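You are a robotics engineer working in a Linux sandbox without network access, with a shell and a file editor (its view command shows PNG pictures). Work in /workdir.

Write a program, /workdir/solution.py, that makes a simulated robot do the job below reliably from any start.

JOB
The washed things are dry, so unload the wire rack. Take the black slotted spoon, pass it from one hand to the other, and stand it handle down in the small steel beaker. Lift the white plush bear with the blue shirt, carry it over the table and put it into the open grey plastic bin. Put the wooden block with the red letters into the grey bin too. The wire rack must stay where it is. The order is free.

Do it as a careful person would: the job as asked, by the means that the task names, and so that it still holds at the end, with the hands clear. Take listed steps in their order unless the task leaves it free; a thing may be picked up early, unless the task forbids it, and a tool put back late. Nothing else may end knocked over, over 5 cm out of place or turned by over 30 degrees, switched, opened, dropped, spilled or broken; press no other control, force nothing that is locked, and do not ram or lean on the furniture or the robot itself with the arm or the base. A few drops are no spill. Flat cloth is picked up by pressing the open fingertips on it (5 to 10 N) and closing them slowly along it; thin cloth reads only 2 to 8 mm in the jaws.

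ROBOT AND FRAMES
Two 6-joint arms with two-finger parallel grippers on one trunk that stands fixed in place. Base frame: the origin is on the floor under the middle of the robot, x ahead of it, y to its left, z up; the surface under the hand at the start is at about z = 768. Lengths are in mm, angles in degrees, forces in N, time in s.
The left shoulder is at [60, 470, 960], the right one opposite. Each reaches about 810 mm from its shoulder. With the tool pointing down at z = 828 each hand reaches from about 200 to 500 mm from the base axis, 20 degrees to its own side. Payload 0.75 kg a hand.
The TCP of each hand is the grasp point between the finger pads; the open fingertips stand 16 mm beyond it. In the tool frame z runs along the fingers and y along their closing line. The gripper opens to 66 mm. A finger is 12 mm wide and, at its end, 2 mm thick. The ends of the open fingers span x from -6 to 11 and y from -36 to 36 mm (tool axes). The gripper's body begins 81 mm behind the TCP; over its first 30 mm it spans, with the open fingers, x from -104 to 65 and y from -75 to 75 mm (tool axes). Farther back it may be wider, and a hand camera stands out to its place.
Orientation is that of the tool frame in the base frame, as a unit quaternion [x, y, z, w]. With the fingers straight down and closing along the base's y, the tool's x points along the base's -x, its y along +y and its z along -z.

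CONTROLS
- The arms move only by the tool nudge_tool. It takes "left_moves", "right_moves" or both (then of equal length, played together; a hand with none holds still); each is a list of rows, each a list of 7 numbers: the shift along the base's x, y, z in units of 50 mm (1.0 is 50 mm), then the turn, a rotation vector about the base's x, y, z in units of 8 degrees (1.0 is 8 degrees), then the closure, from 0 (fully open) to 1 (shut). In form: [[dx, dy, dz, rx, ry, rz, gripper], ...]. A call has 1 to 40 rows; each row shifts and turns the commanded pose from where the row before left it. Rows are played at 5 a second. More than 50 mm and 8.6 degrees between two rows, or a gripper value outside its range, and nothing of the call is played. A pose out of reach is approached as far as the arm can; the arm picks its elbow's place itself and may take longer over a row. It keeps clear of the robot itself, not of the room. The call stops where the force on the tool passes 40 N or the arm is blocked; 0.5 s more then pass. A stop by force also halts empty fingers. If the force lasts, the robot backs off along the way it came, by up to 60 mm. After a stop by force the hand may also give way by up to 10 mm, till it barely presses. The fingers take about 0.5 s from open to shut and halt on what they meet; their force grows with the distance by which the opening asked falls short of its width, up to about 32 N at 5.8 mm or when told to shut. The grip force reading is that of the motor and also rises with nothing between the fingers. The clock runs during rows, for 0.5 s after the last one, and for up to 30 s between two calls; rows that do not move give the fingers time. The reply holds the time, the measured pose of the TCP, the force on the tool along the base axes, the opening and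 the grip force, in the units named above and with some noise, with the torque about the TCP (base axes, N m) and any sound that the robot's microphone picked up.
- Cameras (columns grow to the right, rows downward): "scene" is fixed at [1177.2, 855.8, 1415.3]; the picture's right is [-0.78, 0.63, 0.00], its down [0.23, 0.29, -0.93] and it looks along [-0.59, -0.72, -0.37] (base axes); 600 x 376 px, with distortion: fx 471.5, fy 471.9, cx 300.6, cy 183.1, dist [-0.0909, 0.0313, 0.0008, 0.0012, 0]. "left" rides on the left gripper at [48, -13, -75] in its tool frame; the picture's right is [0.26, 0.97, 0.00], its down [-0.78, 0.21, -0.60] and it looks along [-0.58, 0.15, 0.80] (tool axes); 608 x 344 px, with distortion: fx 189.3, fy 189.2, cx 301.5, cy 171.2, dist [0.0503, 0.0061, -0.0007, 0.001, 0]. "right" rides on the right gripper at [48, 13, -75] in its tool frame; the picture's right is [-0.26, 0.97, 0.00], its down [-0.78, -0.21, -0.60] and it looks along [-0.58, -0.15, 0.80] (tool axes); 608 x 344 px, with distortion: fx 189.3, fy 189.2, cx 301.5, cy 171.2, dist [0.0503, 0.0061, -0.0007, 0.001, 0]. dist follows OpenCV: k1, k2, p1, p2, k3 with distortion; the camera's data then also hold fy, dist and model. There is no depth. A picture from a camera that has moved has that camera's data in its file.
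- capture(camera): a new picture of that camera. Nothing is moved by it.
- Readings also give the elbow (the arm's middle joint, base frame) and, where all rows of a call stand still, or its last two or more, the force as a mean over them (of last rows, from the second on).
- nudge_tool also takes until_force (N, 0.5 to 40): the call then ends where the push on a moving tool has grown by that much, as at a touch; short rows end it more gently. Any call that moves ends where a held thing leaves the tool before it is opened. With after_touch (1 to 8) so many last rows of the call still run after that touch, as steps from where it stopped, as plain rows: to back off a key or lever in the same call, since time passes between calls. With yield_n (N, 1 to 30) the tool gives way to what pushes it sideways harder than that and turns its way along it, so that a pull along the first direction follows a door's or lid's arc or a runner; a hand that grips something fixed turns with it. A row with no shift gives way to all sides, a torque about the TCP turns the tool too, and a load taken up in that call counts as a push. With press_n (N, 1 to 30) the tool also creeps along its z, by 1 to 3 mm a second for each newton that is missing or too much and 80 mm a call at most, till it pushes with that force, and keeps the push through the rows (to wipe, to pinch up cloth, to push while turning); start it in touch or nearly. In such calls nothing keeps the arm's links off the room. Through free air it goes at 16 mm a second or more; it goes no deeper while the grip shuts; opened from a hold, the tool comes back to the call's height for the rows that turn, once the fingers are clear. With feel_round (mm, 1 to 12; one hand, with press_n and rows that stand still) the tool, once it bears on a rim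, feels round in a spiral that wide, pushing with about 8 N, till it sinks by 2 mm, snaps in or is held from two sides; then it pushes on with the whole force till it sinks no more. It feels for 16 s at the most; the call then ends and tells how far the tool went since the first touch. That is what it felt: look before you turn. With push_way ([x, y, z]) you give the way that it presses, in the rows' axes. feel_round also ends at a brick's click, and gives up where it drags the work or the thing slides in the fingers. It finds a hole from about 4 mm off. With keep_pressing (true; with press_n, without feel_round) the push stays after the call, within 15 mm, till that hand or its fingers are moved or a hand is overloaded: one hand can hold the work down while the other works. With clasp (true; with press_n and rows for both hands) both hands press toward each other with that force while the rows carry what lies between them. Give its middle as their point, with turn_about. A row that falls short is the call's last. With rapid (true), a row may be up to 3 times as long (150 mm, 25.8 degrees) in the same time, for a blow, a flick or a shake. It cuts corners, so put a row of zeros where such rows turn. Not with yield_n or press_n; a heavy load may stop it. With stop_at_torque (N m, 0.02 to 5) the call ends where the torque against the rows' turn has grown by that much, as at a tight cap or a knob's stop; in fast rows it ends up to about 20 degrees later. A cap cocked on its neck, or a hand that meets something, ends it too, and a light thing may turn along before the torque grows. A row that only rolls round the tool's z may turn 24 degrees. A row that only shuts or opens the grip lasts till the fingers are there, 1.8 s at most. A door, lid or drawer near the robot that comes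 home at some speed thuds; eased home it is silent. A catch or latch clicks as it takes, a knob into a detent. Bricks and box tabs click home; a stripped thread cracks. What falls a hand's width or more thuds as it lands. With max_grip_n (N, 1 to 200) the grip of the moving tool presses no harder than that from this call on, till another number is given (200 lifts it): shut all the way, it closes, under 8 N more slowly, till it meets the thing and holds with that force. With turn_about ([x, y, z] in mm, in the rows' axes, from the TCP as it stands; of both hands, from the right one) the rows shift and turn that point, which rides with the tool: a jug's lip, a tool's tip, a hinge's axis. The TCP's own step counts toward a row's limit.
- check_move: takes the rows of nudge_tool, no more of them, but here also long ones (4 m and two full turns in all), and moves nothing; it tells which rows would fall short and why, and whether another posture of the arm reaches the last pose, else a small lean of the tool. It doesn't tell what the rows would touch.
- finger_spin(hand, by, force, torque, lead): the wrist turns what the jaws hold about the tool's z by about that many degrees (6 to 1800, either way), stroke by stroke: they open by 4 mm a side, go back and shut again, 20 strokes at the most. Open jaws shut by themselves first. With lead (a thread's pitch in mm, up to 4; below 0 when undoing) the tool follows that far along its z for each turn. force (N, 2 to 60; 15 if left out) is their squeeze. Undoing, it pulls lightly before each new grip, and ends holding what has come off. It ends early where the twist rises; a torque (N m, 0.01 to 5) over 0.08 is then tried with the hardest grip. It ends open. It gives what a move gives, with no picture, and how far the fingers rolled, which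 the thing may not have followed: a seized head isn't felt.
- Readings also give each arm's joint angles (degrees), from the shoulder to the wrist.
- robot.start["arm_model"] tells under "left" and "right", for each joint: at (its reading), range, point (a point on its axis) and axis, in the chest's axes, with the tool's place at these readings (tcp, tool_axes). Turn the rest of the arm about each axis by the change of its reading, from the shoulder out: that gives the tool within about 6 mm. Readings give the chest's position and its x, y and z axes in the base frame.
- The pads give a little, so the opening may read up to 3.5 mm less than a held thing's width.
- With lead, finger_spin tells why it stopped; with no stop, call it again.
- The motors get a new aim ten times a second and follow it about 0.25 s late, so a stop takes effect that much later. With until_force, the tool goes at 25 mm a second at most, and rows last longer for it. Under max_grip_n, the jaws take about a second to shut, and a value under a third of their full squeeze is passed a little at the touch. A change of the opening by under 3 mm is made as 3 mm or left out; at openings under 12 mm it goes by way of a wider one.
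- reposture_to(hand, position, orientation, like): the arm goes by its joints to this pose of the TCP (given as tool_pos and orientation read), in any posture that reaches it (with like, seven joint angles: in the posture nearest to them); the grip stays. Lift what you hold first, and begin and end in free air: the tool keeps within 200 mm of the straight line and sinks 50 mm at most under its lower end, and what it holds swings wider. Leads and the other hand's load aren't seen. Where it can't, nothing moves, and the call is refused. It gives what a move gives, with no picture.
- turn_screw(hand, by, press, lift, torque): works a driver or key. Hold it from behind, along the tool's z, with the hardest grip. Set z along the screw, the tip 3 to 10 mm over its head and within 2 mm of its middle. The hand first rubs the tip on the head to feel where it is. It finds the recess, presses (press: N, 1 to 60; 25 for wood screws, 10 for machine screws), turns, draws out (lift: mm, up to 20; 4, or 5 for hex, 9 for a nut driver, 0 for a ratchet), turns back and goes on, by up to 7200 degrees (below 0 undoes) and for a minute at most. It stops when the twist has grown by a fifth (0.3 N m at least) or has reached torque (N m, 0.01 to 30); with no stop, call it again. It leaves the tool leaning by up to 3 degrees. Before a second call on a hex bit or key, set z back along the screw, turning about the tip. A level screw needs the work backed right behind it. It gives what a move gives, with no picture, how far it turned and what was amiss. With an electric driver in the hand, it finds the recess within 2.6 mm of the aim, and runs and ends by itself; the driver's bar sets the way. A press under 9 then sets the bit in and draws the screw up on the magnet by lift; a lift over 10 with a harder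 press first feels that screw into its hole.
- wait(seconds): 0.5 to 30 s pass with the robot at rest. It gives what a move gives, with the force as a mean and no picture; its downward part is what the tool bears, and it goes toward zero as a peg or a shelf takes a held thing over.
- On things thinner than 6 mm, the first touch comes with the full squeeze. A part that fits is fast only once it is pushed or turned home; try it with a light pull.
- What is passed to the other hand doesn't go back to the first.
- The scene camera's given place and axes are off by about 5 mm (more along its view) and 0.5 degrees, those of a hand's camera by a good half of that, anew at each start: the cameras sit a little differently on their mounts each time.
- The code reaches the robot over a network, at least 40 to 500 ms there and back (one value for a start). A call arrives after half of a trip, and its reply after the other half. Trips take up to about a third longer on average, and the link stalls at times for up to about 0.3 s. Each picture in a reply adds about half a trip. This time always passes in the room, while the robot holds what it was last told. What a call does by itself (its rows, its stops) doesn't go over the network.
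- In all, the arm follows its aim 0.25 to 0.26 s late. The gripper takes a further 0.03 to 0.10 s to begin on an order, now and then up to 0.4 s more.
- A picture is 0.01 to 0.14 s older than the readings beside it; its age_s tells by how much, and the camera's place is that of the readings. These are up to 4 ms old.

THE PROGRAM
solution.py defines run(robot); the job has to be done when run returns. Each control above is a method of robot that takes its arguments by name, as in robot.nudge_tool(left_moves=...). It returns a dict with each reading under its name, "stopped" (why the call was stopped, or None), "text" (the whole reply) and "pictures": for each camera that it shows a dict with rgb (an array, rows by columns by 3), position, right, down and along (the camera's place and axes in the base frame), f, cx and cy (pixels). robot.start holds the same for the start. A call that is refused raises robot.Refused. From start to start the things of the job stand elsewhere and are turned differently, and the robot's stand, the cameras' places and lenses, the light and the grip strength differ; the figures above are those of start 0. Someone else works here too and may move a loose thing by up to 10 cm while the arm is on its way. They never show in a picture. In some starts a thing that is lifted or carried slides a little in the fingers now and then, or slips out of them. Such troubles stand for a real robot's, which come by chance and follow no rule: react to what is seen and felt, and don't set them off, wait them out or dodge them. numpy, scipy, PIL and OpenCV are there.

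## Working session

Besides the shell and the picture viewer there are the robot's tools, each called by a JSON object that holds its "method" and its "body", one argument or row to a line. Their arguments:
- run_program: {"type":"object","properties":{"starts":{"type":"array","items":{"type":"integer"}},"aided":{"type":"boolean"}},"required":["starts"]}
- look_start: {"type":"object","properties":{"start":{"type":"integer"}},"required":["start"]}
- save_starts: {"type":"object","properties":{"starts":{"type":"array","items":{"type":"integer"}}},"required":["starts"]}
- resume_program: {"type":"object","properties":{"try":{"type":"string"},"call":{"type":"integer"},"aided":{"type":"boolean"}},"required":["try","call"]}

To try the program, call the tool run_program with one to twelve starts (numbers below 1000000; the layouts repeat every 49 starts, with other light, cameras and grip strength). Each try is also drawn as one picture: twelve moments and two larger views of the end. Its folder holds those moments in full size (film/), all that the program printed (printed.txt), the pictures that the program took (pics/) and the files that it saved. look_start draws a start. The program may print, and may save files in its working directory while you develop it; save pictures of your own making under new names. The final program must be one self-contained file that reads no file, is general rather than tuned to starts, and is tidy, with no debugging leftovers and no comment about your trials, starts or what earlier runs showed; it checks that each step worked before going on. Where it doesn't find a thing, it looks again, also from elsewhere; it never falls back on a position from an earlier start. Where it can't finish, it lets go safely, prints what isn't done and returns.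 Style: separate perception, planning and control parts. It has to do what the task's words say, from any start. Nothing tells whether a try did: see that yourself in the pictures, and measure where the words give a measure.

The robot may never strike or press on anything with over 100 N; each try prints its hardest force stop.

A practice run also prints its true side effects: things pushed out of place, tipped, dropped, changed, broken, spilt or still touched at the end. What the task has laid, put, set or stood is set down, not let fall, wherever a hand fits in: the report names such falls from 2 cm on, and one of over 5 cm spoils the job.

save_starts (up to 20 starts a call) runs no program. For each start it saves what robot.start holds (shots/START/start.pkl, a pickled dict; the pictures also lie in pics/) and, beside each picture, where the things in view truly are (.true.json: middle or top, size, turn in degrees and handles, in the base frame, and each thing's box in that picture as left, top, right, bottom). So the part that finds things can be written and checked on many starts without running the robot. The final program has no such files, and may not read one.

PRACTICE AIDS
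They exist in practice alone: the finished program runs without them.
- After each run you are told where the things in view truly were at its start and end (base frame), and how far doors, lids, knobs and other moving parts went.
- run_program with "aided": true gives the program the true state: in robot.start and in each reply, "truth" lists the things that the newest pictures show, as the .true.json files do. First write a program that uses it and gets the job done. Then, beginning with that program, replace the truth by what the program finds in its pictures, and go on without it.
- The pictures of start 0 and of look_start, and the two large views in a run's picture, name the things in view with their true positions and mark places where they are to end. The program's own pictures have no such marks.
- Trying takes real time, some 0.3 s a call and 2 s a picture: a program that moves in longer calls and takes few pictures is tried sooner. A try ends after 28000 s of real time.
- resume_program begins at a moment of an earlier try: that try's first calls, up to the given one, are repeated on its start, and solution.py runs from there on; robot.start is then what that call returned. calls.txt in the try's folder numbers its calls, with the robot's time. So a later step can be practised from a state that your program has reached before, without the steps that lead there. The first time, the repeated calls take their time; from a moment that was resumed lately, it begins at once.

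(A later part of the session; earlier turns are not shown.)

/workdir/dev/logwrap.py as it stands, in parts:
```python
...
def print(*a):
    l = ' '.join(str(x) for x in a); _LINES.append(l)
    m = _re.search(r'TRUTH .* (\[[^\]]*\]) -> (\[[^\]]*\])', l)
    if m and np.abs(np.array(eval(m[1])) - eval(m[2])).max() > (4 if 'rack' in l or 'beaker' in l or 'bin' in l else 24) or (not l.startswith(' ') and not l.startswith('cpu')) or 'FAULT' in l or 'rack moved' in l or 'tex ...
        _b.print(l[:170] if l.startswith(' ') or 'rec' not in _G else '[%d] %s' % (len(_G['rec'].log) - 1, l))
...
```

```bash
cd /workdir; cat src/40_control.py
```

```text
# ---------------------------------------------------------------- control

FAST, STEADY, SLOW = (38.0, 8.0), (24.0, 7.0), (10.0, 3.0)  # mm and degrees a row
STRETCHED = 20.0  # the elbow reads less than this when the arm is about straight


class Hand:
    """One arm and its gripper, moved in true poses.

    aim and read are the commanded and the measured pose, as the robot has them. thing is what the hand holds,
    and held is that thing's pose in the tool frame.
    """

    def __init__(self, body, side):
        self.body, self.side, self.plan = body, side, Planner(body.calibration, side)
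        self.opening, self.thing, self.held = OPENING, None, Pose()
        self.note(body.robot.start)
        self.aim = self.read

    def note(self, reply):
        axes = Rotation.from_quat(reply[self.side + "_orientation"]).as_matrix()
        self.read = Pose(reply[self.side + "_tool_pos"], axes)
        self.width, self.elbow = reply[self.side + "_width"], reply[self.side + "_joint angles"][3]

    @property
    def pose(self):
        return self.body.calibration.true(self.side, self.read)

    @property
    def bulk(self):
        return Bulk(self.width, self.thing, self.held)

    @property
    def links(self):
        """Points on the upper arm, and points on the forearm."""
        return [(np.linspace(*ends, 10)[:, None] + grid(*[[-28, 28]] * 3)).reshape(-1, 3)
                for ends in self.body.arms[self.side].links(self.pose)]

    @property
    def skin(self):
        return np.concatenate([self.pose.apply(self.bulk.skin), *self.links])

    def play(self, aims, pace, rest=1, **options):
        """Send the commanded pose through these aims. True if it was stopped or fell short."""
        rows, last = [], self.aim
        for aim in aims:
            twist = aim.minus(last)
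            count = max(1, int(np.ceil(max(norm(twist[3:]) / pace[0], norm(twist[:3]) / pace[1]))))
            rows += [np.r_[twist[3:] / 50, twist[:3] / 8] / count] * count
            last = aim
        rows = [[*map(float, row), 1 - self.opening / OPENING] for row in rows + [np.zeros(6)] * rest]
        self.aim, stopped = last, None
        while rows and not stopped:
            reply = self.body.robot.nudge_tool(**{self.side + "_moves": rows[:40]}, **options)
            self.body.note(reply)
            rows, stopped = rows[40:], reply["stopped"] or "out of reach" in reply["text"]
        lag = self.aim.minus(self.read)
        if stopped or norm(lag[3:]) > 32 or norm(lag[:3]) > 9:
            self.aim = self.read
        self.check_hold()
        return bool(stopped)

    def check_hold(self):
        """Notice when the fingers have shut on nothing; the thing is then expected right below."""
        if self.thing and self.width < self.thing.widths[0]:
            thing, self.thing = self.thing, None
            self.body.places[thing] = Pose(at_height(self.pose.apply(self.held.p), TABLE + thing.rest))
            raise Trouble(f"the {thing.name} has slipped out of the {self.side} hand")

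    def go(self, *poses, pace=FAST):
        """Move through true poses in free air. The joints' friction can set off a stop, so it goes on after one."""
        for _ in range(3):
            if not self.play([self.body.calibration.reading(self.side, pose) for pose in poses], pace):
                return
            misses = [pose.minus(self.pose) for pose in poses]
            nearest = np.argmin([4 * norm(miss[:3]) + norm(miss[3:]) for miss in misses])
            poses, pace = poses[nearest:], STEADY if pace is FAST else SLOW
        raise Trouble(f"the {self.side} arm is blocked")

    def bend_elbow(self):
        """A stretched elbow may fold the wrong way and stick, unless the hand turns under as it is drawn in."""
        for _ in range(3):
            if self.elbow > STRETCHED:
                return
            wrist = self.body.arms[self.side].links(self.read)[1, 1]
            outward = unit(wrist - self.plan.shoulder)
            under = unit(np.cross(UP, outward))
            steps = ((0, 2.5), (6, 2), (12, -15))
            self.play([self.read.twisted(np.r_[angle * under, out * outward], wrist) for angle, out in steps], SLOW)
        raise Trouble(f"the {self.side} elbow doesn't bend")

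    def travel(self, pose):
        """Go to a pose, over everything that stands on the table."""
        self.bend_elbow()
        self.go(*self.plan.route(self.pose, pose, self.bulk, self.body.cruise), pace=STEADY if self.thing else FAST)

    def creep(self, *poses, pace=SLOW, **options):
        """Short moves that keep up the lead which the command has over the joints. True if a touch ended them."""
        lead = self.aim.minus(self.read)
        aims = [self.body.calibration.reading(self.side, pose).twisted(lead) for pose in poses]
        return self.play(aims, pace, **options)

    def near(self, pose, within):
        miss = pose.minus(self.pose)
        return norm(miss[3:]) < within and norm(miss[:3]) < within / 2

    def settle(self, pose, within=3.0, tries=3):
        """Make up for what the soft joints fall short of a pose."""
        for _ in range(tries):
            if not self.near(pose, within):
                self.creep(pose)

    def ease(self, pose, within=2.0):
        """Feel the way to a pose; it ends early where something holds the hand back. Gives the distance left."""
        stalls, force = 0, 20
        for _ in range(7):
            before = self.pose
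            touched = self.creep(pose, until_force=force)
            force = min(force + 9 * touched, 38)  # the joints' friction can feel like a touch
            stalls = stalls + 1 + touched if norm(self.pose.p - before.p) < 1 else 0
            if self.near(pose, within) or stalls >= 3:
                break
        return norm(pose.p - self.pose.p)

    def grip(self, opening):
        self.opening = opening
        self.play([], SLOW, rest=3)

    def take(self, thing, place):
        """Close on a thing at this place and check that it is in the fingers."""
        self.grip(0)
        if not thing.widths[0] <= self.width <= thing.widths[1]:
            self.grip(OPENING)
            raise Trouble(f"the {self.side} hand has missed the {thing.name}")
        self.thing, self.held = thing, thing.seated(self.pose.inv() @ place, self.width)
        self.body.places.pop(thing, None)

    def release(self, opening=OPENING):
        self.thing = None
        self.grip(opening)


class Body:
    """The robot with both hands and its cameras, and where it last saw the rack and the things that lie about."""

    def __init__(self, robot):
        self.robot, self.rack, self.scene_pose, self.places = robot, None, None, {}
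        self.arms = {side: Kinematics(robot.start, side) for side in SIDES}
        self.calibration = Calibration(self.arms)
        self.hands = {side: Hand(self, side) for side in SIDES}

    def note(self, reply):
        for hand in self.hands.values():
            hand.note(reply)

    def other(self, hand):
        return self.hands[SIDES[1 - SIDES.index(hand.side)]]

    @property
    def cruise(self):
        """The height above which a hand passes over everything on the table."""
        return max([CRUISE] + [place.apply(thing.skin)[:, 2].max() + 30 for thing, place in self.places.items()])

    def obstacles(self, hand=None, but=()):
        """Points on the robot's plinth, on all that stands on the table and, for a hand, on the other arm."""
        points = [place.apply(thing.core * thing.skin) for thing, place in self.places.items() if thing not in but]
        arm = self.other(hand).skin if hand else NOTHING
        return np.concatenate([PLINTH, self.rack.apply(RACK_POINTS), arm, *points])

    def view(self, camera, picture, own_only=False):
        """A picture with the pose that its camera is thought to have, and with what the robot hides marked."""
        own = self.hands.get(camera)
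        view = View(picture, self.calibration.camera(camera, own.read) if own else self.scene_pose)
        for hand in [own] if own_only else self.hands.values():
            parts = gripper_parts(hand.width)[:2 if hand is own else None]
            if hand.thing not in (None, SPOON):
                parts += [hand.held.apply(1.1 * piece[::3]) for piece in hand.thing.pieces]
            elif hand.thing and hand is own and SPOON.by_head(hand.held):
                parts.append(hand.held.apply(SPOON.pieces[1]))
            for part in parts:
                view.hide(hand.pose.apply(part), 3 if own else 2)
            if hand is not own:
                for link in hand.links:
                    view.hide(np.r_[link[:8], link[-8:]], 1)
        return view

    def look(self, camera):
        """A new view; that of a hand's camera also checks the calibration and the rack's place."""
        picture = self.robot.capture(camera=camera)["pictures"][camera]
        view, hand = self.view(camera, picture), self.hands.get(camera)
        if hand and hand.width > 60:
            self.calibration.learn_mount(camera, view, hand.width)
            view.pose = self.calibration.camera(camera, hand.read)
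        if hand and self.rack:
            self.align(hand, view)
        return view

    def align(self, hand, view):
        """Fit a hand's view to the rack. If the rack isn't where it was, it is sought anew."""
        rough = self.calibration.doubt(hand.side, hand.read) > 1.2
        fit = RackFit(view, self.rack, hand.pose.p, [5] * 3 + [15] * 3 if rough else [1] * 3 + [4] * 3, search=rough)
        if fit.good and self.calibration.learn_pose(hand.side, hand.read, fit):
            view.pose = fit.pose
        elif not rough and fit.seen > 150:
            found = find_rack(view, least=0.5)
            if found and norm(found[0].p - self.rack.p) < 130:
                spin = (yaw_of(found[0].R[:, 0]) - yaw_of(self.rack.R[:, 0]) + 90) % 180 - 90
                DEBUG("rack moved", found[0].minus(self.rack))
                self.rack, view.pose = self.rack.twisted(np.r_[0, 0, spin, found[0].p - self.rack.p]), found[1]
```

```bash
cd /workdir; cat src/50_job.py
```

```text
# ---------------------------------------------------------------- the job

ATTEMPTS = 5  # at each step
MOVED, STRAYED = 130, 330  # how far from its last place a thing is sought at first, and at most


class Job:
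    """The right hand empties the rack; the left hand watches the bin for it and takes the spoon over."""

    def __init__(self, robot):
        self.body = Body(robot)
        self.places = self.body.places
        self.right, self.left = (self.body.hands[side] for side in SIDES)
        self.handled, self.passed = set(), False

    # ------------------------------------------------------------ finding things

    def find_landmark(self):
        """Find the rack with the scene camera, or else with those of the hands."""
        body = self.body
        for camera in ("scene", "scene", *SIDES):
            if camera in SIDES:
                body.hands[camera].travel(body.hands[camera].plan.lookout(np.zeros(3)))
            found = find_rack(body.look(camera), least=0.22)
            if found:
                body.rack, body.scene_pose = found[0], found[1] if camera == "scene" else None
                return
        raise Trouble("the rack is not to be seen")

    def get_bearings(self):
        """Calibrate both hands on the rack, and find all the things."""
        body = self.body
        views = [body.look(camera) for camera in ("scene", *SIDES)]
        self.park(self.left)
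        views.append(body.look(self.left.side))
        views.append(self.view_from(self.right, body.rack.apply(RACK_POINTS * [1, 1, 0]), 400, BIN.leans))
        for thing in (BEAR, BLOCK, SPOON):
            seen = find(thing, views, body.rack.p, 220)
            DEBUG("hint", thing, seen)
            if seen.fits:
                self.places[thing] = seen.pose
            else:
                self.locate(self.right, thing, seen.pose)
        for hand, thing in ((self.right, BIN), (self.left, BEAKER)):
            beside = body.rack.shifted([0, np.sign(hand.plan.shoulder[1]) * 380, thing.rest])
            seen = find(thing, views, beside.p, STRAYED)
            DEBUG("hint", thing, seen)
            self.locate(hand, thing, seen.pose if seen.fits else beside)

    def park(self, hand):
        """Take an empty hand out of the other's way."""
        pose = hand.plan.lookout(self.body.rack.p)
        if not hand.thing and not hand.near(pose, 40):
            hand.travel(pose)

    def view_from(self, hand, points, distance, leans, tried=(), room=NOTHING):
        """Move a hand to where its camera sees these points, and look. room is where the other hand is going to be."""
        body = self.body
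        frame = body.view(hand.side, body.robot.start["pictures"][hand.side], own_only=True)
        obstacles, blockers = np.r_[body.obstacles(hand), room], room if len(room) else body.other(hand).skin
        wish = frame, points, distance, leans, obstacles, blockers, tried
        hand.travel(hand.plan.viewpoint(hand.pose, hand.bulk, body.cruise, *wish))
        return body.look(hand.side)

    def spot(self, thing, views, near, radius=MOVED):
        """Seek a thing in these views and note its place; False if it isn't surely seen."""
        seen = find(thing, views, near, radius)
        DEBUG("spot", thing, seen)
        if seen.sure:
            self.places[thing] = seen.pose
        return seen.sure

    def spot_others(self, thing, view):
        """Note anew the places of the other things that a view takes in."""
        for other, place in list(self.places.items()):
            if other is not thing and view.sees(place.apply(other.skin)).mean() > 0.8:
                self.spot(other, [view], place.p)

    def locate(self, hand, thing, place=None):
        """Look at a thing's last place. If it isn't there, look by turns at the likest match and at unseen ground."""
        place = place or self.places.get(thing) or self.body.rack
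        last, tried, sought, distance = at_height(place.p, TABLE), [], [], thing.distance
        ground = last + grid(*[np.arange(-STRAYED, STRAYED + 1, 30)] * 2, [0])
        unseen = sorted(ground[ground[:, 0] > TABLE_FRONT + 40], key=lambda point: norm(point - last))
        for attempt in range(8):
            view = self.view_from(hand, place.apply(thing.skin), distance, thing.leans, tried)
            if self.spot(thing, [view], place.p):
                return view
            tried.append(hand.pose)
            unseen = [point for point, seen in zip(unseen, view.sees(np.array(unseen))) if not seen] or [last]
            guess = find(thing, [view, self.body.look("scene")], last, STRAYED)
            DEBUG("hint", thing, guess)
            promising = guess.sure or (attempt % 2 == 0 and guess.contrast > thing.clearly / 2)
            if promising and sum(norm(guess.pose.p - other) < 50 for other in sought) < 2:
                place, distance = guess.pose, thing.distance
                sought.append(place.p)
            else:
                place, distance = Pose(unseen[0] + thing.rest * UP), 400
        raise Trouble(f"the {thing.name} is not to be seen")

    def survey(self, hand, thing):
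        """Find a thing from several sides, since it may have fallen and lean on something."""
        place, views, tried = self.places[thing], [], []
        beaker = self.places[BEAKER].apply(BEAKER.skin[::5]) if BEAKER in self.places else NOTHING
        for _ in range(6):
            view = self.view_from(hand, place.apply(thing.skin), 1.2 * thing.distance, thing.slants, tried)
            views = views[-2:] + [view.without(beaker)]
            tried.append(hand.pose)
            seen = max((find(thing, views, place.p, 180, stance) for stance in thing.stances), key=lambda s: s.total)
            DEBUG("spot", thing, seen)
            DEBUG("second", seen.second)
            place = seen.pose if seen.fits else place
            if len(views) > 2 and seen.second > 0.75 * thing.clearly:
                self.places[thing] = place
                return view
        return self.locate(hand, thing)

    def confirm(self, hand, thing, planned, trusted):
        """Look at a thing from close by. Gives its shift from the planned place, or None if it needs a new plan.

        At a trusted place it has been found twice, so it is there even if it doesn't show from here.
        """
        place = self.places[thing]
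        seen = follow(thing, [(self.body.look(hand.side), place)], Pose(), [2, 2, 4, 5, 5, 2])
        DEBUG("confirm", thing, seen, place)
        place = place @ seen.pose if seen.fits else place
        change = place.minus(planned)
        if not (seen.fits or trusted) or norm(change[3:]) > 15 or abs(change[2]) > 12:
            return None
        self.places[thing] = place
        return flat(change[3:])

    def stays(self, thing, views, seeker):
        """Tell if a thing still is at its place in these views. If it isn't, the seeker finds the new one."""
        last = self.places[thing]
        seen = find(thing, views, last.p, MOVED)
        DEBUG("hint", thing, seen)
        still = seen.contrast > thing.clearly / 3 and thing.apart(seen.pose, last) < 20
        if seen.sure:
            self.places[thing] = seen.pose
        elif not still:
            self.locate(seeker, thing)
        return still

    def measure_held(self, hand, views, spread):
        """Find how the spoon lies in a hand, unless it is hidden in all these views."""
        sights, pivot = [(view, hand.pose) for view in views], hand.held.local(PAD) * [1, 0, 0]
        if max(view.sees((hand.pose @ hand.held).apply(SPOON.handle)).mean() for view in views) < 0.2:
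            return
        seen = follow(SPOON, sights, hand.held, spread, pivot)
        DEBUG("held", SPOON, seen, hand.pose, hand)
        if seen.contrast < 0.75:
            farther = follow(SPOON, sights, hand.held, 2.5 * np.array(spread), pivot)
            DEBUG("held", SPOON, farther, hand.pose, hand)
            if farther.contrast > seen.contrast + 0.05:
                seen = farther
        if not seen.fits:
            raise Trouble(f"the spoon is not to be seen in the {hand.side} hand")
        hand.held = seen.pose

    # ------------------------------------------------------------ taking and putting

    def pick(self, hand, thing, grips):
        """Take a thing from where it lies and lift it clear."""
        body, place = self.body, None
        self.park(body.other(hand))
        for _ in range(3):
            view = self.survey(hand, thing) if thing in self.handled else self.locate(hand, thing)
            self.handled.add(thing)
            self.spot_others(thing, view)
            trusted = place is not None and thing.apart(place, self.places[thing]) < 8
            place = self.places[thing]
            above, grip = hand.plan.grasp(thing, place, grips, body.obstacles(hand, but=[thing]))
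            hand.travel(above)
            hand.settle(above, within=6, tries=1)
            shift = self.confirm(hand, thing, place, trusted)
            if shift is None:
                continue
            hand.creep(backed(grip, 55).shifted(shift), pace=STEADY)
            hand.settle(backed(grip, 55).shifted(shift), tries=2)
            shift = self.confirm(hand, thing, place, trusted)
            if shift is not None:
                break
            hand.go(above)
        else:
            raise Trouble(f"the {thing.name} doesn't stay in view")
        hand.opening = thing.opening
        short = hand.ease(grip.shifted(shift))
        DEBUG("eased", hand, grip.shifted(shift))
        if short > 12:
            raise Trouble(f"something keeps the {hand.side} hand from the {thing.name}")
        hand.take(thing, self.places[thing])
        DEBUG("took", hand)
        self.rise(hand)

    def rise(self, hand):
        """Bring a hand up to the cruising height, if it is below. What would catch on the rack is let go."""
        bulk, now = hand.bulk, hand.pose
        if bulk.lowest(now) > CRUISE - 30:
            return
        try:
            path = hand.plan.lift(now, bulk, (now @ hand.held).R[:, 0], self.body.obstacles(hand))
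        except NoRoom:
            if hand.thing is SPOON and bulk.lowest(now) < TABLE + 20:
                self.places[SPOON] = now @ hand.held
                hand.release(SPOON.opening)
                raise
            path = [backed(now, 40), bulk.raised(backed(now, 100), CRUISE)]
        hand.go(*path, pace=SLOW)
        hand.settle(path[-1], within=10, tries=1)

    def set_down(self, hand, above, down):
        """Lower a held thing till it rests, let it go, and draw the hand back."""
        thing = hand.thing
        short = hand.ease(down.shifted(-3 * UP), within=4)
        DEBUG("eased", hand, down)
        if short > 45:
            raise Trouble(f"something keeps the {thing.name} from coming down")
        self.places[thing] = hand.pose @ hand.held
        hand.release(thing.opening)
        hand.go(above, pace=STEADY)
        hand.release()

    def put_in_bin(self, hand):
        """Carry a held thing over a free spot of the bin, see that the bin is still there, and set it down."""
        body, thing = self.body, hand.thing
        for attempt in range(4):
            box = self.places[BIN]
            berths = [(at_height(box.apply(spot), TABLE + BIN.floor), yaw_of(box.R[:, 0]) + yaw)
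                      for spot, yaw in thing.berths()]
            wish = hand.pose, hand.bulk, thing, hand.held, berths, range(-32, 33, 8)
            try:
                above, down = hand.plan.drop_off(*wish, body.obstacles())
            except NoRoom:
                above, down = hand.plan.drop_off(*wish, body.obstacles(but=[BEAR, BLOCK]))
            hand.travel(above)
            hand.settle(above, within=6, tries=1)
            if attempt == 0:
                self.view_from(self.left, box.apply(BIN.skin), BIN.distance, (30, 45, 55))
            if self.stays(BIN, [body.look(camera) for camera in ("scene", *SIDES)], self.left):
                hand.creep(above.toward(down, 0.7), pace=STEADY)
                return self.set_down(hand, above, down)
            self.spot_others(BIN, body.look(self.left.side))
        raise Trouble("the bin doesn't stay in view")

    def stow(self, thing):
        """Bring a thing from the rack into the bin, and see that it lies there."""
        hand = self.right
        if BIN not in self.places:
            self.locate(hand, BIN)
        if hand.thing is not thing:
            self.pick(hand, thing, thing.grips())
        self.put_in_bin(hand)
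        place = self.places[thing]
        if not self.spot(thing, [self.view_from(hand, place.apply(thing.skin), thing.distance, thing.leans)], place.p):
            self.survey(hand, thing)
        if not BIN.holds(self.places[BIN], self.places[thing].p):
            raise Trouble(f"the {thing.name} is not in the bin")

    # ------------------------------------------------------------ the spoon

    def pass_spoon(self):
        """Hold the spoon out by its handle, and take it by its head."""
        body, giver, taker = self.body, self.right, self.left
        self.park(taker)
        giver.held = SPOON.seated(giver.held, giver.width)
        offer, flip = taker.plan.handover(giver.plan, giver.held, body.obstacles())
        giver.travel(offer)
        taker.travel(taker.plan.receive(giver.pose @ giver.held, flip)[0])
        self.measure_held(giver, [body.look(side) for side in SIDES], [14, 10, 3, 6, 2, 4])
        spoon = giver.pose @ giver.held
        _, before, grip = taker.plan.receive(spoon, flip)
        try:
            taker.go(backed(grip, 110), before, pace=STEADY)
            taker.settle(before, tries=2)
            short = taker.ease(grip, within=3)
            DEBUG("eased", taker, grip)
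            if short > 12:
                raise Trouble("something keeps the left hand from the spoon")
            taker.take(SPOON, spoon)
        except Trouble:
            taker.go(backed(grip, 110), pace=STEADY)
            raise
        DEBUG("took", taker)
        self.passed = True
        giver.release()
        giver.go(backed(giver.pose, 110), pace=STEADY)
        taker.check_hold()
        self.measure_held(taker, [body.look(side) for side in SIDES], [6, 8, 8, 5, 4, 3])

    def carrying(self, spoon):
        """The left hand's pose that gives the spoon this pose from the beaker's mouth."""
        return spoon.shifted(self.places[BEAKER].p) @ self.left.held.inv()

    def line_up(self):
        """Bring the spoon beside the beaker while the right hand watches. Gives the spoon's poses from there on."""
        body, hand, watcher = self.body, self.left, self.right
        if BEAKER not in self.places:
            self.locate(watcher, BEAKER)
        for _ in range(3):
            beaker = self.places[BEAKER]
            course = hand.plan.insertion(hand.pose, Bulk(hand.width), hand.held, beaker.p, body.obstacles())
            path = [self.carrying(spoon) for spoon in course]
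            handles = [(pose @ hand.held).apply(SPOON.pieces[0][::3]) for pose in path[:2]]
            watched = np.concatenate([beaker.apply(BEAKER.skin[::5]), *handles])
            room = np.concatenate([pose.apply(Bulk(hand.width).skin) for pose in path[:3]])
            self.view_from(watcher, watched, 310, (15, 0, 30, 45), room=room)
            hand.travel(path[0])
            hand.settle(path[0], within=6, tries=1)
            views = [body.look(side) for side in SIDES]
            if self.stays(BEAKER, views[:1], watcher):
                self.measure_held(hand, views, [4, 5, 8, 6, 3, 2])
                return course[1:]
        raise Trouble("the beaker doesn't stay in view")

    def hover(self, over):
        """Hold the spoon over the beaker till a new look at both shows them in line."""
        hand = self.left
        for _ in range(3):
            hand.settle(self.carrying(over))
            DEBUG("eased", hand, self.carrying(over))
            views = [self.body.look(side) for side in SIDES]
            if not self.stays(BEAKER, views[:1], self.right):
                break
            beaker = self.places[BEAKER].apply(BEAKER.skin[::5])
            self.measure_held(hand, [view.without(beaker) for view in views], [2, 2, 3, 3, 1, 1])
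            if hand.near(self.carrying(over), 12):
                return
        raise Trouble("the spoon and the beaker don't stay in line")

    def lower(self, over, inside, bottom):
        """Feel the spoon down to the beaker's floor, and see that the beaker is still round it."""
        hand = self.left
        path = [self.carrying(spoon) for spoon in (over, inside, inside.toward(bottom, 0.5), bottom)]
        for step, pose in enumerate(path[1:]):
            short = hand.ease(pose, within=5)
            DEBUG("eased", hand, pose)
            if short > 20:
                hand.creep(*path[step::-1])
                raise Trouble("something keeps the spoon out of the beaker")
        seen = find(BEAKER, [self.body.look(self.right.side)], self.places[BEAKER].p, MOVED)
        DEBUG("hint", BEAKER, seen)
        if seen.sure and BEAKER.apart(seen.pose, self.places[BEAKER]) > 30:
            hand.creep(*path[::-1])
            raise Trouble("the beaker has been moved")

    def stand_spoon(self):
        """Lower the spoon into the beaker, let it go there, and draw the hand back."""
        hand = self.left
        over, inside, bottom = self.line_up()
        try:
            self.hover(over)
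            self.lower(over, inside, bottom)
        except Trouble:
            if hand.thing:
                raise
        self.places[SPOON] = bottom.shifted(self.places[BEAKER].p)
        hand.release()
        hand.go(backed(hand.pose, 60), pace=SLOW)
        hand.go(backed(hand.pose, 40))

    def spoon_stands(self):
        """Tell if two views show the spoon upright in the beaker; if need be, look from several sides."""
        if tilt_of(self.places[SPOON].R[:, 0]) > 45:
            return False
        beaker, tried = self.places[BEAKER], []
        views = [self.body.look(camera) for camera in ("scene", *SIDES)]
        for _ in range(3):
            seen = find_standing(views, beaker)
            DEBUG("stands", SPOON, seen)
            DEBUG("second", seen.second)
            if seen.second > 0.7:
                return True
            tried.append(self.left.pose)
            views.append(self.view_from(self.left, beaker.apply(BEAKER.skin) + 100 * UP, 280, BEAKER.leans, tried))
        return find_standing(views, beaker).second > 0.7

    def move_spoon(self):
        """Bring the spoon from wherever it is into the beaker. Once it is passed, only the left hand takes it."""
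        if not self.passed:
            if not self.right.thing:
                self.pick(self.right, SPOON, SPOON.grips())
            self.pass_spoon()
        elif not self.left.thing:
            if self.spoon_stands():
                return
            self.pick(self.left, SPOON, SPOON.neck_grips() + SPOON.grips())
        if SPOON.by_handle(self.left.held):
            self.let_go()
            self.pick(self.left, SPOON, SPOON.neck_grips())
        self.stand_spoon()
        if not self.spoon_stands():
            raise Trouble("the spoon doesn't stand in the beaker")

    # ------------------------------------------------------------ the whole

    def attempt(self, step, *arguments):
        """Do a step, trying again after a trouble. True if it is done."""
        for _ in range(ATTEMPTS):
            try:
                self.recover()
                step(*arguments)
                return True
            except (Trouble, self.body.robot.Refused) as trouble:
                print("Trouble:", trouble)
        return False

    def recover(self):
        """Open the empty hands, and bring both up to where they move freely."""
        for hand in (self.left, self.right):
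            if not hand.thing and hand.opening < OPENING:
                hand.release()
            if self.body.rack:
                self.rise(hand)

    def let_go(self):
        """Set down on the table whatever a hand still holds."""
        for hand in (self.left, self.right):
            if hand.thing:
                self.park(self.body.other(hand))
                shoulder = hand.plan.shoulder
                spots = grid([400, 480, 560], np.sign(shoulder[1]) * np.arange(0, 700, 80), [TABLE])
                berths = [(spot, yaw_of(shoulder - spot) + yaw) for spot in spots for yaw in (-50, -25, 0, 25, 50)]
                above, down = hand.plan.drop_off(hand.pose, hand.bulk, hand.thing, hand.held, berths,
                                                 range(-60, 61, 15), self.body.obstacles(hand))
                hand.travel(above)
                self.set_down(hand, above, down)

    def do(self):
        """Go through the steps, and tell which of them aren't done."""
        steps = {"bear into the bin": (self.stow, BEAR), "block into the bin": (self.stow, BLOCK),
                 "spoon into the beaker": (self.move_spoon,)}
        undone = list(steps)
        if self.attempt(self.find_landmark):
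            self.attempt(self.get_bearings)
            for name, step in steps.items():
                if self.attempt(*step):
                    undone.remove(name)
                elif not self.attempt(self.let_go):
                    break
        print("Not done: " + ", ".join(undone) if undone else "All done.")


def run(robot):
    Job(robot).do()
```

```bash
cd /workdir; ls runs | tail -60 | tr '\n' ' '; cat dev/logwrap.py; cat /tmp/drops.py; cat dev/faults.py; cat dev/build.sh; cat dev/ed.py
```

```text
024_start1009 024_start1010 024_start1011 024_start1012 024_start1013 024_start1014 024_start1015 024_start1016 024_start52 024_start57 025_start101 025_start150 025_start52 025_start57 026_start52 027_start52 028_start52 029_start52 030_start52 031_start52 032_start52 033_start52 034_start52 035_start2001 035_start2002 035_start2003 035_start2004 035_start2005 035_start2006 035_start2007 035_start2008 035_start2009 035_start2010 035_start2011 035_start2012 036_start2005 037_start0 037_start1 037_start10 037_start11 037_start2 037_start3 037_start4 037_start5 037_start6 037_start7 037_start8 037_start9 038_start12 038_start13 038_start14 038_start15 038_start16 038_start17 038_start18 038_start19 038_start20 038_start21 038_start22 038_start23 

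# ---- development only: record the run
import pickle as _pickle, time as _time
np.set_printoptions(precision=1, suppress=True, linewidth=200)
VIEWS = []; EVENTS = []; _G = {}; _LINES = []; FAULTS = None
import builtins as _b, re as _re
def print(*a):
    l = ' '.join(str(x) for x in a); _LINES.append(l)
    m = _re.search(r'TRUTH .* (\[[^\]]*\]) -> (\[[^\]]*\])', l)
    if m and np.abs(np.array(eval(m[1])) - eval(m[2])).max() > (4 if 'rack' in l or 'beaker' in l or 'bin' in l else 24) or (not l.startswith(' ') and not l.startswith('cpu')) or 'FAULT' in l or 'rack moved' in l or 'text:' in l:
        _b.print(l[:170] if l.startswith(' ') or 'rec' not in _G else '[%d] %s' % (len(_G['rec'].log) - 1, l))
_NAMES = {'beaker':'steel beaker','bin':'grey toy bin','block':'letter block','spoon':'slotted spoon','bear':'plush toy'}
def _truth(rep):
    for t in rep.get('truth') or []:
        if 'centre' in t and t['name'] in list(_NAMES.values()) + ['wire rack']:
            T = _G['T']; old = T.get(t['name'])
            b = _G.get('body'); heldn = [_NAMES[h.thing.name] for h in b.hands.values() if h.thing] if b else []
            if old and np.abs(np.array(t['centre']) - old['centre']).max() > 2.5 and t['name'] not in heldn:
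                print('    [%d] TRUTH %s' % (len(_G['rec'].log) - 1, t['name']), old['centre'], '->', t['centre'], t.get('yaw'), t.get('tilt'))
            T[t['name']] = t; _G['T0'].setdefault(t['name'], t)
def _true_pose(th):
    T = _G['T']; n = _NAMES[th.name]
    if n not in T or 'W' not in _G: return None
    t = T[n]; c = np.array(t['centre']); W = _G['W']
    if th is BEAR:
        k = np.array(t['corners']); ax = unit(flat(k[:2].mean(0) - k[2:].mean(0))); return W @ Pose(c + ax * 0, turn([0, 0, yaw_of(ax)]))
    if th is SPOON: return W @ Pose(c, turn([0, 0, t['yaw'] - 90]))
    if th is not BLOCK: c[2] = TABLE + th.rest
    return W @ Pose(c, turn([0, 0, t['yaw']]))
def DEBUG(what, *a):
    if what == 'note': a[0].shown, a[0].in_view = a[1:]; return
    if 'rec' not in _G: return
    n = len(_G['rec'].log) - 1; b = _G['body']; tt = [r[2]['t'] for r in _G['rec'].log if 't' in r[2]][-1]
    if 'W' not in _G and b.rack is not None and 'wire rack' in _G['T0']:
        t = _G['T0']['wire rack']; _G['W'] = b.rack @ Pose(at_height(t['centre'], TABLE), turn([0, 0, t['yaw'] + 90])).inv()
    head = '  [%d %.0fs] %s' % (n, tt, what)
    if what == 'look' and isinstance(a[0], Body): a[0].look(a[1]); return
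    if what in ('hint', 'spot', 'confirm', 'held', 'stands'):
        th, seen = a[:2]; pose = a[2] @ seen.pose if len(a) > 2 else seen.pose; t = _true_pose(th); e = ''
        if t is not None:
            dy = yaw_of(pose.R[:, 0]) - yaw_of(t.R[:, 0]); dy = (dy + th.period / 2) % th.period - th.period / 2 if th.period else 0
            e = 'err %s' % np.r_[(pose.apply([4, 0, -2]) if th is SPOON else pose.p) - t.p, dy]
        if what == 'held': e += ' change %s tip %s tilt %.0f/%s' % (seen.pose.minus(a[3].held)[:3], seen.pose.apply(SPOON.end), tilt_of(pose.R[:, 0]), _G['T'].get('slotted spoon', {}).get('tilt'))
        print(head, th.name, 'c %.2f s %.2f v %.2f' % (seen.contrast, seen.shown, seen.in_view), 'sure' if seen.sure else 'fits' if seen.fits else 'NO', pose.p, e)
        EVENTS.append(dict(what=what, n=n, thing=th.name, pose=(pose.p, pose.R), view=len(VIEWS) - 1, true=None if t is None else (t.p, t.R)))
    elif what == 'eased': print(head, a[0].side, a[0].pose.minus(a[1]), 'F', np.array([r[2] for r in _G['rec'].log if 't' in r[2]][-1][a[0].side + '_wrist_force']))
    elif what == 'took': print(head, a[0].side, 'width', a[0].width, a[0].held.p)
    elif isinstance(a[0], Planner):
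        pl, cost, path, bulk, ob = a
        if what not in ('look', 'rise') or cost > 3:
            print(head, pl.side, 'cost %.1f gap %.0f' % (cost, min(bulk.gap(p, ob) for p in path)), pl.calibration.joints(pl.side, path[-1]).round().astype(int), 'z', (path[-1].R[:, 2] * 100).round().astype(int))
    else: print(head, *a)
class _Rec:
    def __init__(s, r):
        s._r = r; s.start = r.start; s.Refused = r.Refused; s.log = [('start', {}, dict(r.start))]
    def __getattr__(s, name):
        def call(**kw):
            rep = getattr(s._r, name)(**kw); s.log.append((name, kw, dict(rep))); _truth(rep); _snap(len(s.log) - 1)
            if rep.get('stopped'): print('    [%d] stopped:' % (len(s.log) - 1), rep['stopped'][:150])
            for l in rep.get('text', '').split('\n'):
                if ':' in l and l.split(':')[0].split('_')[0].split()[0] not in ('t', 'left', 'right', 'chest', 'stops', 'stopped') or (':' not in l and l not in ('taken', '')):
                    print('    [%d] text:' % (len(s.log) - 1), l[:200])
            return rep
        return call
_look = Body.look
def _look2(self, side, *a, **k):
    _G['body'] = self
    v = _look(self, side, *a, **k)
    VIEWS.append(dict(n=len(self.robot.log) - 1, side=side, pose=(v.pose.p, v.pose.R), fitted=getattr(v, 'fitted', None), rack=(self.rack.p, self.rack.R) if self.rack is not None else None,
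                      hands={h: (x.pose.p, x.pose.R, x.width) for h, x in self.hands.items()}, clear=np.packbits(v.clear > .5)))
    return v
Body.look = _look2
STATES = {}; RESUME = None
def _snap(n):
    j = _G.get('job')
    if not j or j.body.rack is None: return
    b = j.body; P = lambda p: None if p is None else (p.p, p.R)
    STATES[n] = dict(state=b.calibration.state, cov=b.calibration.covariance, rack=P(b.rack), scene=P(b.scene_pose), places={t.name: P(p) for t, p in b.places.items()},
                     hands={s: (P(h.aim), h.opening, h.thing and h.thing.name, P(h.held)) for s, h in b.hands.items()}, passed=j.passed)
def run(robot):
    rec = _Rec(robot); _G.clear(); _G.update(rec=rec, T={}, T0={}); VIEWS.clear(); EVENTS.clear(); STATES.clear(); t0 = _time.process_time()
    try:
        if RESUME:
            log, _, _, states = _pickle.load(open('/workdir/runs/%s/log.pkl' % RESUME[0], 'rb')); s = states[RESUME[1]]
            now = rec.start; rec.start = log[0][2]; rec.log[0] = ('start', {}, {**rec.start, **{k: v for k, v in now.items() if k != 'pictures'}})
            for entry in log[:RESUME[1] + 1]:
                for t in entry[2].get('truth') or []: _G['T'][t['name']] = t; _G['T0'].setdefault(t['name'], t)
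            job = _G['job'] = Job(rec); b = _G['body'] = job.body; P = lambda p: None if p is None else Pose(*p); TH = {t.name: t for t in (BEAKER, BIN, BLOCK, BEAR, SPOON)}
            b.note(now if 'left_width' in now else [e[2] for e in log[:RESUME[1] + 1] if 'left_width' in e[2]][-1])
            b.calibration.adopt(s['state']); b.calibration.covariance = s['cov']; b.rack, b.scene_pose = P(s['rack']), P(s['scene']); job.passed = s['passed']
            b.places.update({TH[n]: P(p) for n, p in s['places'].items()})
            for side, (aim, opening, thing, held) in s['hands'].items():
                h = b.hands[side]; h.aim, h.opening, h.thing, h.held = P(aim), opening, TH.get(thing), P(held)
            RESUME[2](job)
        else:
            _truth(robot.start); job = _G['job'] = Job(rec)
            if FAULTS: FAULTS(job)
            job.do()
    finally:
        _pickle.dump((rec.log, VIEWS, EVENTS, STATES), open('log.pkl', 'wb'))
        print('cpu %.0f s' % (_time.process_time() - t0)); open('debug.txt', 'w').write('\n'.join(_LINES) + '\n'); _LINES.clear()


def _drops(job):
    hand = job.right; rng = np.random.default_rng(int(abs(job.body.robot.start['left_tool_pos'][0]) * 10) + 1)
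    def once():
        job.pick(hand, BLOCK, BLOCK.grips())
        aim = Pose(at_height(job.body.rack.p + (job.places[BIN].p - job.body.rack.p) * rng.uniform(-0.2, 0.6) + [rng.uniform(-20, 40), 0, 0], hand.pose.p[2]), hand.pose.R)
        if np.isfinite(hand.plan.strain(aim)): hand.go(aim, pace=STEADY)
        hand.go(hand.pose.shifted(-UP * rng.uniform(0, 20)).twisted(np.r_[rng.uniform(-12, 12, 2), 0, 0, 0, 0]), pace=STEADY)
        try: _drop(hand)
        except Trouble: pass
    def do():
        job.attempt(job.find_landmark); job.attempt(job.get_bearings); job.attempt(job.stow, BEAR)
        for k in range(5):
            globals()['ATTEMPTS'] = 2
            if not job.attempt(once): print('GAVE UP after', k); return
            t = _G['T']['letter block']; print('after', k, t['centre'], t.get('yaw'), t.get('tilt'))
            if t.get('tilt', 0) > 140: break
        print('final', job.attempt(job.stow, BLOCK))
    job.do = do
FAULTS = _drops


# ---- development only: practise the recovery steps
def _start_no(start):
    import glob
    for f in glob.glob('/workdir/shots/*/start.pkl'):
        s = _pickle.load(open(f, 'rb'))
        if np.allclose(s['pictures']['scene']['position'], start['pictures']['scene']['position'], atol=0.05): return int(f.split('/')[-2])
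def _drop(hand):
    th = hand.thing; print('    FAULT drop', th.name, hand.side, hand.pose.p)
    for g in (0.0, 1.0):
        r = hand.body.robot.nudge_tool(**{hand.side + '_moves': [[0, 0, 0, 0, 0, 0, g]] * 3}); hand.body.note(r)
    hand.check_hold()
def _faults(job):
    no = _start_no(job.body.robot.start); todo = list(PLAN.get(no, [])); rng = np.random.default_rng(no); print('    FAULT plan', no, todo)
    def due(*key):
        for t in todo:
            if t[:len(key)] == key: todo.remove(t); return t[len(key):] or (None,)
    def misplace(th, d=None):
        step = (d or rng.uniform(40, 100)) * heading(rng.uniform(0, 360)); job.places[th] = job.places[th].twisted(np.r_[0, 0, rng.uniform(-20, 20) * (th is not BEAKER), step]); print('    FAULT belief', th.name, step)
    for hand in (job.left, job.right):
        def travel(pose, hand=hand, plain=hand.travel):
            if hand.thing:
                d = due('drop', hand.thing.name, hand.side)
                if d:
                    way = hand.plan.route(hand.pose, pose, hand.bulk, hand.body.cruise); k = int(round(d[0] * len(way)))
                    if k: hand.go(*way[:k], pace=STEADY)
                    _drop(hand)
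            plain(pose)
        hand.travel = travel
        def take(thing, place, hand=hand, plain=hand.take):
            plain(thing, place)
            d = due('low', thing.name, hand.side)
            if d: hand.go(hand.pose.shifted(UP * d[0]), pace=SLOW); _drop(hand)
        hand.take = take
    def locate(hand, thing, place=None, plain=job.locate):
        if thing in job.places and place is None and (d := due('before', thing.name)): misplace(thing, *d)
        view = plain(hand, thing, place)
        if place is None and (d := due('after', thing.name)): misplace(thing, *d)
        return view
    job.locate = locate
    if due('skip'): job.stow = lambda thing: None
    def put_in_bin(hand, plain=job.put_in_bin):
        if d := due('bin', hand.thing.name): misplace(BIN, *d)
        plain(hand)
    job.put_in_bin = put_in_bin
    def line_up(plain=job.line_up):
        if d := due('beaker', 'line'): misplace(BEAKER, *d)
        return plain()
    job.line_up = line_up
    def hover(over, plain=job.hover):
        if d := due('beaker', 'hover'): misplace(BEAKER, *d)
        return plain(over)
    job.hover = hover
FAULTS = _faults
#!/bin/bash
# build.sh [extra files...] : joins src/*.py (and extras) into solution.py; with no extras the DEBUG lines are dropped
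cd /workdir
if [ $# -eq 0 ]; then cat src/[0-9]*.py | grep -v '^ *DEBUG(' > solution.py; else cat src/[0-9]*.py "$@" > solution.py; fi
(cat src/[0-9]*.py; echo; echo 'def DEBUG(*a): pass') > dev/core.py
T='/workdir/src/25_things.py'; P='/workdir/src/30_plan.py'; J='/workdir/src/50_job.py'; V='/workdir/src/20_view.py'; C='/workdir/src/40_control.py'; H='/workdir/src/00_head.py'; G='/workdir/src/10_geometry.py'; S='/workdir/src/15_shapes.py'
def sub(path, old, new):
    s=open(path).read(); assert s.count(old)==1,(path,old,s.count(old)); open(path,'w').write(s.replace(old,new))
def cut(path, first, after, new):
    s=open(path).read(); assert s.count(first)==1,(first,s.count(first)); a=s.index(first); b=s.index(after,a); open(path,'w').write(s[:a]+new+s[b:])
```

```bash
cd /workdir; grep -h "confirm" runs/03[3-8]*/debug.txt | head -20; cat dev/blkset.py; cat dev/t_fall.py
```

```text
  [23 50s] confirm bear c 0.70 s 0.93 v 0.94 sure [ 473.7 -130.   809. ] err [ 2.2 -1.3  7.  -4.5]
  [26 53s] confirm bear c 0.75 s 0.77 v 0.80 sure [ 472.1 -129.3  810.4] err [ 0.5 -0.7  8.4 -3.7]
  [52 110s] confirm block c 0.55 s 0.82 v 1.00 sure [478.2  10.9 786.4] err [0.1 0.6 1.4 1.6]
  [56 115s] confirm block c 0.64 s 0.84 v 1.00 sure [479.5  10.7 785.7] err [1.5 0.4 0.7 1.7]
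  [83 186s] confirm spoon c 0.52 s 1.02 v 1.00 fits [296.7 -50.3 781.8] err [ 6.6 -0.4 -0.3  0.1]
  [85 188s] confirm spoon c 0.54 s 1.02 v 1.00 fits [296.9 -50.4 782.4] err [ 6.8 -0.5  0.3 -0.5]
  [19 45s] confirm block c 0.30 s 0.87 v 1.00 NO [523.3 -43.7 785.3] err [-0.3  0.7  0.3  1.5]
  [27 70s] confirm block c 0.28 s 0.87 v 1.00 NO [523.5 -45.  785.3] err [-0.2 -0.6  0.3  1.5]
  [35 94s] confirm block c 0.55 s 0.85 v 1.00 sure [524.  -43.6 784.5] err [ 0.4  0.9 -0.5  0.3]
  [38 98s] confirm block c 0.68 s 0.85 v 1.00 sure [524.9 -42.7 784. ] err [ 1.2  1.8 -1.   1.6]
  [56 142s] confirm block c 0.61 s 1.03 v 1.00 sure [586.4 -62.6 789.7] err [  2.    1.6  -1.3 -16.9]
  [59 146s] confirm block c 0.84 s 0.89 v 1.00 sure [586.  -63.8 789.4] err [  1.6   0.4  -1.6 -17.3]
  [17 36s] confirm block c 0.46 s 0.88 v 1.00 sure [471.   -5.3 786.7] err [2.1 1.2 1.7 1.2]
  [20 39s] confirm block c 0.73 s 0.87 v 1.00 sure [471.2  -4.5 785.2] err [2.3 2.1 0.2 0.7]
  [39 75s] confirm block c 0.66 s 0.88 v 1.00 sure [456.3 -25.  783.7] err [ 2.4  1.7 -1.3  1.1]
  [42 78s] confirm block c 0.78 s 0.89 v 1.00 sure [456.  -25.5 783.1] err [ 2.   1.1 -1.9  0.1]
  [17 36s] confirm block c 0.28 s 0.88 v 1.00 NO [480.8 -46.9 786.4] err [1.3 0.5 1.4 1.2]
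  [26 59s] confirm block c 0.49 s 0.86 v 1.00 sure [480.9 -45.5 784.4] err [ 1.4  1.9 -0.6  0.8]
  [29 62s] confirm block c 0.83 s 0.85 v 1.00 sure [481.4 -46.2 782.7] err [ 1.8  1.1 -2.3  0.6]
  [49 98s] confirm block c 0.59 s 0.84 v 1.00 sure [491.3 -29.8 787.8] err [ 1.9 -0.5 -0.2 -1. ]
# blkset.py: views of the block as it lies (after drops), with its true middle
import sys; sys.path.insert(0,'/workdir/dev')
from show import *
def episodes(runs):
    out=[]
    for run in runs:
        log,V=load(run); raw=pickle.load(open('/workdir/runs/'+run+'/log.pkl','rb')); states=raw[3]
        T0=[t for e in log for t in (e[2].get('truth') or []) if t['name']=='wire rack'][0]
        rack0=[Pose(*v['rack']) for v in raw[1] if v['rack'] is not None][0]
        W=rack0@Pose(at_height(T0['centre'],TABLE),turn([0,0,T0['yaw']+90])).inv()
        t=None; cur=None; byn={v.n:(v,r) for v,r in zip(V,raw[1])}
        for n,e in enumerate(log):
            for x in e[2].get('truth') or []:
                if x['name']=='letter block': t=x
            if n not in byn or t is None or n not in states or byn[n][0].side=='scene': continue
            if states[n]['hands']['right'][2]=='block': cur=None; continue
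            key=(tuple(t['centre']),t['yaw'],t.get('tilt',0))
            if cur is None or norm(np.array(key[0])-cur['key'][0])>2.5:
                cur=dict(run=run,key=key,p=W.apply(np.array(t['centre'])),yaw=t['yaw'],tilt=t.get('tilt',0),views=[],state=states[n],W=W); out.append(cur)
            v=byn[n][0]; v.rack=Pose(*byn[n][1]['rack']); cur['views'].append(v)
    return out
def crop(v,p,size=130,half=36):
    u=v.project(p); h=half*v.focal[0]/norm(p-v.pose.p)*(1+0.6*(norm(u-v.centre)/v.focal[0])**2); s=size/(2*h)
    M=np.array([[s,0,size/2-s*u[0]],[0,s,size/2-s*u[1]]]); return cv2.warpAffine(cv2.cvtColor(v.rgb,4),M,(size,size),flags=cv2.INTER_CUBIC),M
if __name__=='__main__':
    runs=sorted(r.split('/')[-1] for r in glob.glob('/workdir/runs/%s_*'%sys.argv[1])); rows=[]
    for k,e in enumerate(episodes(runs)):
        vs=[v for v in e['views'] if v.sees(e['p'][None])[0]][:3]
        if e['tilt']<5 or not vs: continue
        ims=[crop(v,e['p'])[0] for v in vs]; ims+=[ims[0]*0]*(3-len(ims)); im=np.hstack(ims); cv2.putText(im,'%d %s t%d'%(k,e['run'][9:],e['tilt']),(2,12),0,.45,(255,255,255)); rows.append(im)
    montage(rows,5,'/workdir/view/a.png')
import sys; sys.path.insert(0,'/workdir/dev')
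from blkset import *
import core
class B2(Block):
    mode=1
    def probes(self, eye, slack):
        probes = []
        for R in self.faces:
            frame, band, sign = ((half * self.square + 17 * UP) @ R.T for half in (14.5, 10.8, 2.0))
            facing = np.maximum(unit(eye - 17 * R[:, 2]) @ R[:, 2] - 0.2, 0)
            if self.mode==0: w=5.5*facing; probes += [("red", frame, band, w), ("pale", band, frame, w)]
            if self.mode==1: w=5.5*facing; probes += [("red", frame, band, w), ("pale", band, frame, w), ("pink", sign, band, w)]
            if self.mode==2: w=5.5*facing; probes += [("pink", frame, band, w), ("pale", band, frame, w), ("pink", sign, band, w)]
            if self.mode==3: w=5.5*facing; probes += [("red", frame, band, w), ("pale", band, frame, w), ("pink", sign, band, w), ("pale", band, sign, w)]
        return probes
def obl(v,p): return tilt_of(unit(v.pose.p-p))
if __name__=='__main__':
    th=B2(); np.set_printoptions(precision=2)
    for k in (17,27,58,45):
        e=E[k]; vs=[v for v in e['views'] if v.sees(e['p']+grid(*[[-17,17]]*3)).all() and v.side=='right'][:22]
        print('episode',k,e['tilt'])
        for v in vs:
            out=[]
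            for m in range(4):
                th.mode=m; f=find(th,[v],e['p'],8,(180,0) if e['tilt']>140 else (0,0)); 
                tot,sh=Search(th,[(v,f.pose)]).contrast(np.zeros((1,6)),1.5)[:,0,0]
                out.append('%.2f/%.2f=%.2f e%2.0f'%(tot,sh,tot/max(sh,.01),norm((f.pose.p-e['p'])[:2])))
            print('  %3d obl %2.0f d %3.0f'%(v.n,obl(v,e['p']),norm(v.pose.p-e['p'])),' | '.join(out))
```

```bash
cd /workdir; cat > /tmp/cf.py <<'E'
import glob,re,numpy as np
R={}
for f in sorted(glob.glob('/workdir/runs/*/debug.txt')):
    run=f.split('/')[-2]
    if int(run[:3])<15: continue
    for l in open(f):
        m=re.search(r'\[(\d+) .*confirm (\w+) c ([-\d.]+) s ([\d.]+) v ([\d.]+) (\w+) \[.*\] err \[(.*)\]',l)
        if m:
            e=np.array(m[7].split(),float)
            if m[2]=='block' and int(run[:3])<37: continue
            R.setdefault(m[2],[]).append((float(m[3]),float(m[5]),np.hypot(*e[:2]),run,m[1],m[6]))
for k,v in R.items():
    c=np.array([x[0] for x in v]); print(k,len(v),np.percentile(c,[0,1,5,25,50,100]).round(2))
    for x in sorted(v)[:28]: print('   c %.2f v %.2f err %.0f'%x[:3],*x[3:])
E
python /tmp/cf.py
```

```text
bear 141 [0.14 0.63 0.67 0.7  0.72 0.82]
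   c 0.14 v 0.96 err 43 018_start32 17 NO
   c 0.63 v 0.83 err 5 018_start37 53 sure
   c 0.63 v 0.87 err 4 018_start37 50 sure
   c 0.65 v 0.93 err 6 024_start1009 17 sure
   c 0.65 v 0.96 err 3 024_start1014 18 sure
   c 0.66 v 0.97 err 3 038_start15 18 sure
   c 0.67 v 0.79 err 2 038_start14 22 fits
   c 0.67 v 0.82 err 3 020_start45 22 sure
   c 0.67 v 0.96 err 4 022_start39 18 sure
   c 0.67 v 0.97 err 2 018_start38 18 sure
   c 0.67 v 0.97 err 2 018_start37 32 sure
   c 0.67 v 0.97 err 3 022_start50 18 sure
   c 0.68 v 0.96 err 3 022_start51 18 sure
   c 0.69 v 0.81 err 3 020_start47 39 sure
   c 0.69 v 0.83 err 2 019_start38 22 sure
   c 0.69 v 0.91 err 2 023_start49 19 sure
   c 0.69 v 0.91 err 2 024_start1007 20 sure
   c 0.69 v 0.93 err 2 024_start1015 18 sure
   c 0.69 v 0.95 err 3 020_start43 20 sure
   c 0.69 v 0.95 err 3 018_start34 20 sure
   c 0.69 v 0.96 err 2 020_start1004 18 sure
   c 0.69 v 0.97 err 2 018_start33 18 sure
   c 0.70 v 0.79 err 2 038_start22 22 fits
   c 0.70 v 0.81 err 4 022_start51 22 sure
   c 0.70 v 0.82 err 2 023_start42 21 sure
   c 0.70 v 0.91 err 2 038_start22 18 sure
   c 0.70 v 0.92 err 3 022_start49 19 sure
   c 0.70 v 0.93 err 2 021_start38 21 sure
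spoon 203 [0.   0.32 0.46 0.55 0.6  0.95]
   c 0.00 v 1.00 err 71 023_start49 154 NO
   c 0.09 v 1.00 err 80 018_start32 98 NO
   c 0.32 v 1.00 err 2 019_start41 100 NO
   c 0.39 v 0.96 err 4 019_start41 222 NO
   c 0.43 v 1.00 err 24 018_start37 148 NO
   c 0.44 v 0.95 err 2 021_start37 129 fits
   c 0.45 v 1.00 err 2 019_start42 117 fits
   c 0.45 v 1.00 err 6 019_start41 96 fits
   c 0.45 v 1.00 err 21 018_start37 145 fits
   c 0.46 v 1.00 err 6 019_start41 218 fits
   c 0.46 v 1.00 err 20 018_start37 174 fits
   c 0.46 v 1.00 err 20 018_start37 178 fits
   c 0.48 v 1.00 err 5 019_start39 121 fits
   c 0.49 v 0.98 err 1 021_start37 126 fits
   c 0.49 v 1.00 err 5 024_start1016 72 fits
   c 0.49 v 1.00 err 5 023_start49 79 fits
   c 0.49 v 1.00 err 6 022_start37 75 fits
   c 0.50 v 1.00 err 4 020_start43 75 fits
   c 0.50 v 1.00 err 5 024_start1009 71 fits
   c 0.50 v 1.00 err 5 024_start52 76 fits
   c 0.50 v 1.00 err 6 020_start1005 76 fits
   c 0.50 v 1.00 err 6 018_start37 121 fits
   c 0.50 v 1.00 err 7 020_start1004 77 fits
   c 0.52 v 1.00 err 1 019_start42 119 fits
   c 0.52 v 1.00 err 4 024_start1011 76 fits
   c 0.52 v 1.00 err 4 019_start38 141 fits
   c 0.52 v 1.00 err 6 023_start49 83 fits
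   c 0.52 v 1.00 err 6 023_start42 70 fits
block 199 [-0.01 -0.    0.1   0.56  0.71  1.  ]
   c -0.01 v 1.00 err 3 038_start21 143 NO
   c -0.00 v 1.00 err 8 038_start23 133 NO
   c -0.00 v 1.00 err 8 038_start19 155 NO
   c 0.02 v 1.00 err 8 038_start23 135 NO
   c 0.02 v 1.00 err 16 038_start23 125 NO
   c 0.08 v 1.00 err 1 038_start12 89 NO
   c 0.08 v 1.00 err 7 038_start19 67 NO
   c 0.09 v 1.00 err 8 038_start21 93 NO
   c 0.09 v 1.00 err 8 038_start21 84 NO
   c 0.09 v 1.00 err 69 037_start2 160 NO
   c 0.10 v 1.00 err 8 038_start21 97 NO
   c 0.11 v 1.00 err 8 038_start19 76 NO
   c 0.11 v 1.00 err 9 038_start23 117 NO
   c 0.13 v 1.00 err 1 038_start12 98 NO
   c 0.13 v 1.00 err 3 037_start9 19 NO
   c 0.13 v 1.00 err 9 038_start19 79 NO
   c 0.14 v 1.00 err 1 038_start14 159 NO
   c 0.20 v 1.00 err 7 037_start11 67 NO
   c 0.22 v 1.00 err 2 038_start12 100 fits
   c 0.25 v 1.00 err 4 038_start14 171 fits
   c 0.27 v 1.00 err 43 038_start20 149 fits
   c 0.28 v 1.00 err 1 037_start0 27 NO
   c 0.28 v 1.00 err 1 037_start10 17 NO
   c 0.30 v 1.00 err 1 037_start0 19 NO
   c 0.30 v 1.00 err 20 038_start14 119 sure
   c 0.31 v 1.00 err 1 037_start4 17 fits
   c 0.33 v 1.00 err 3 037_start9 27 fits
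   c 0.34 v 1.00 err 2 037_start2 19 fits
```

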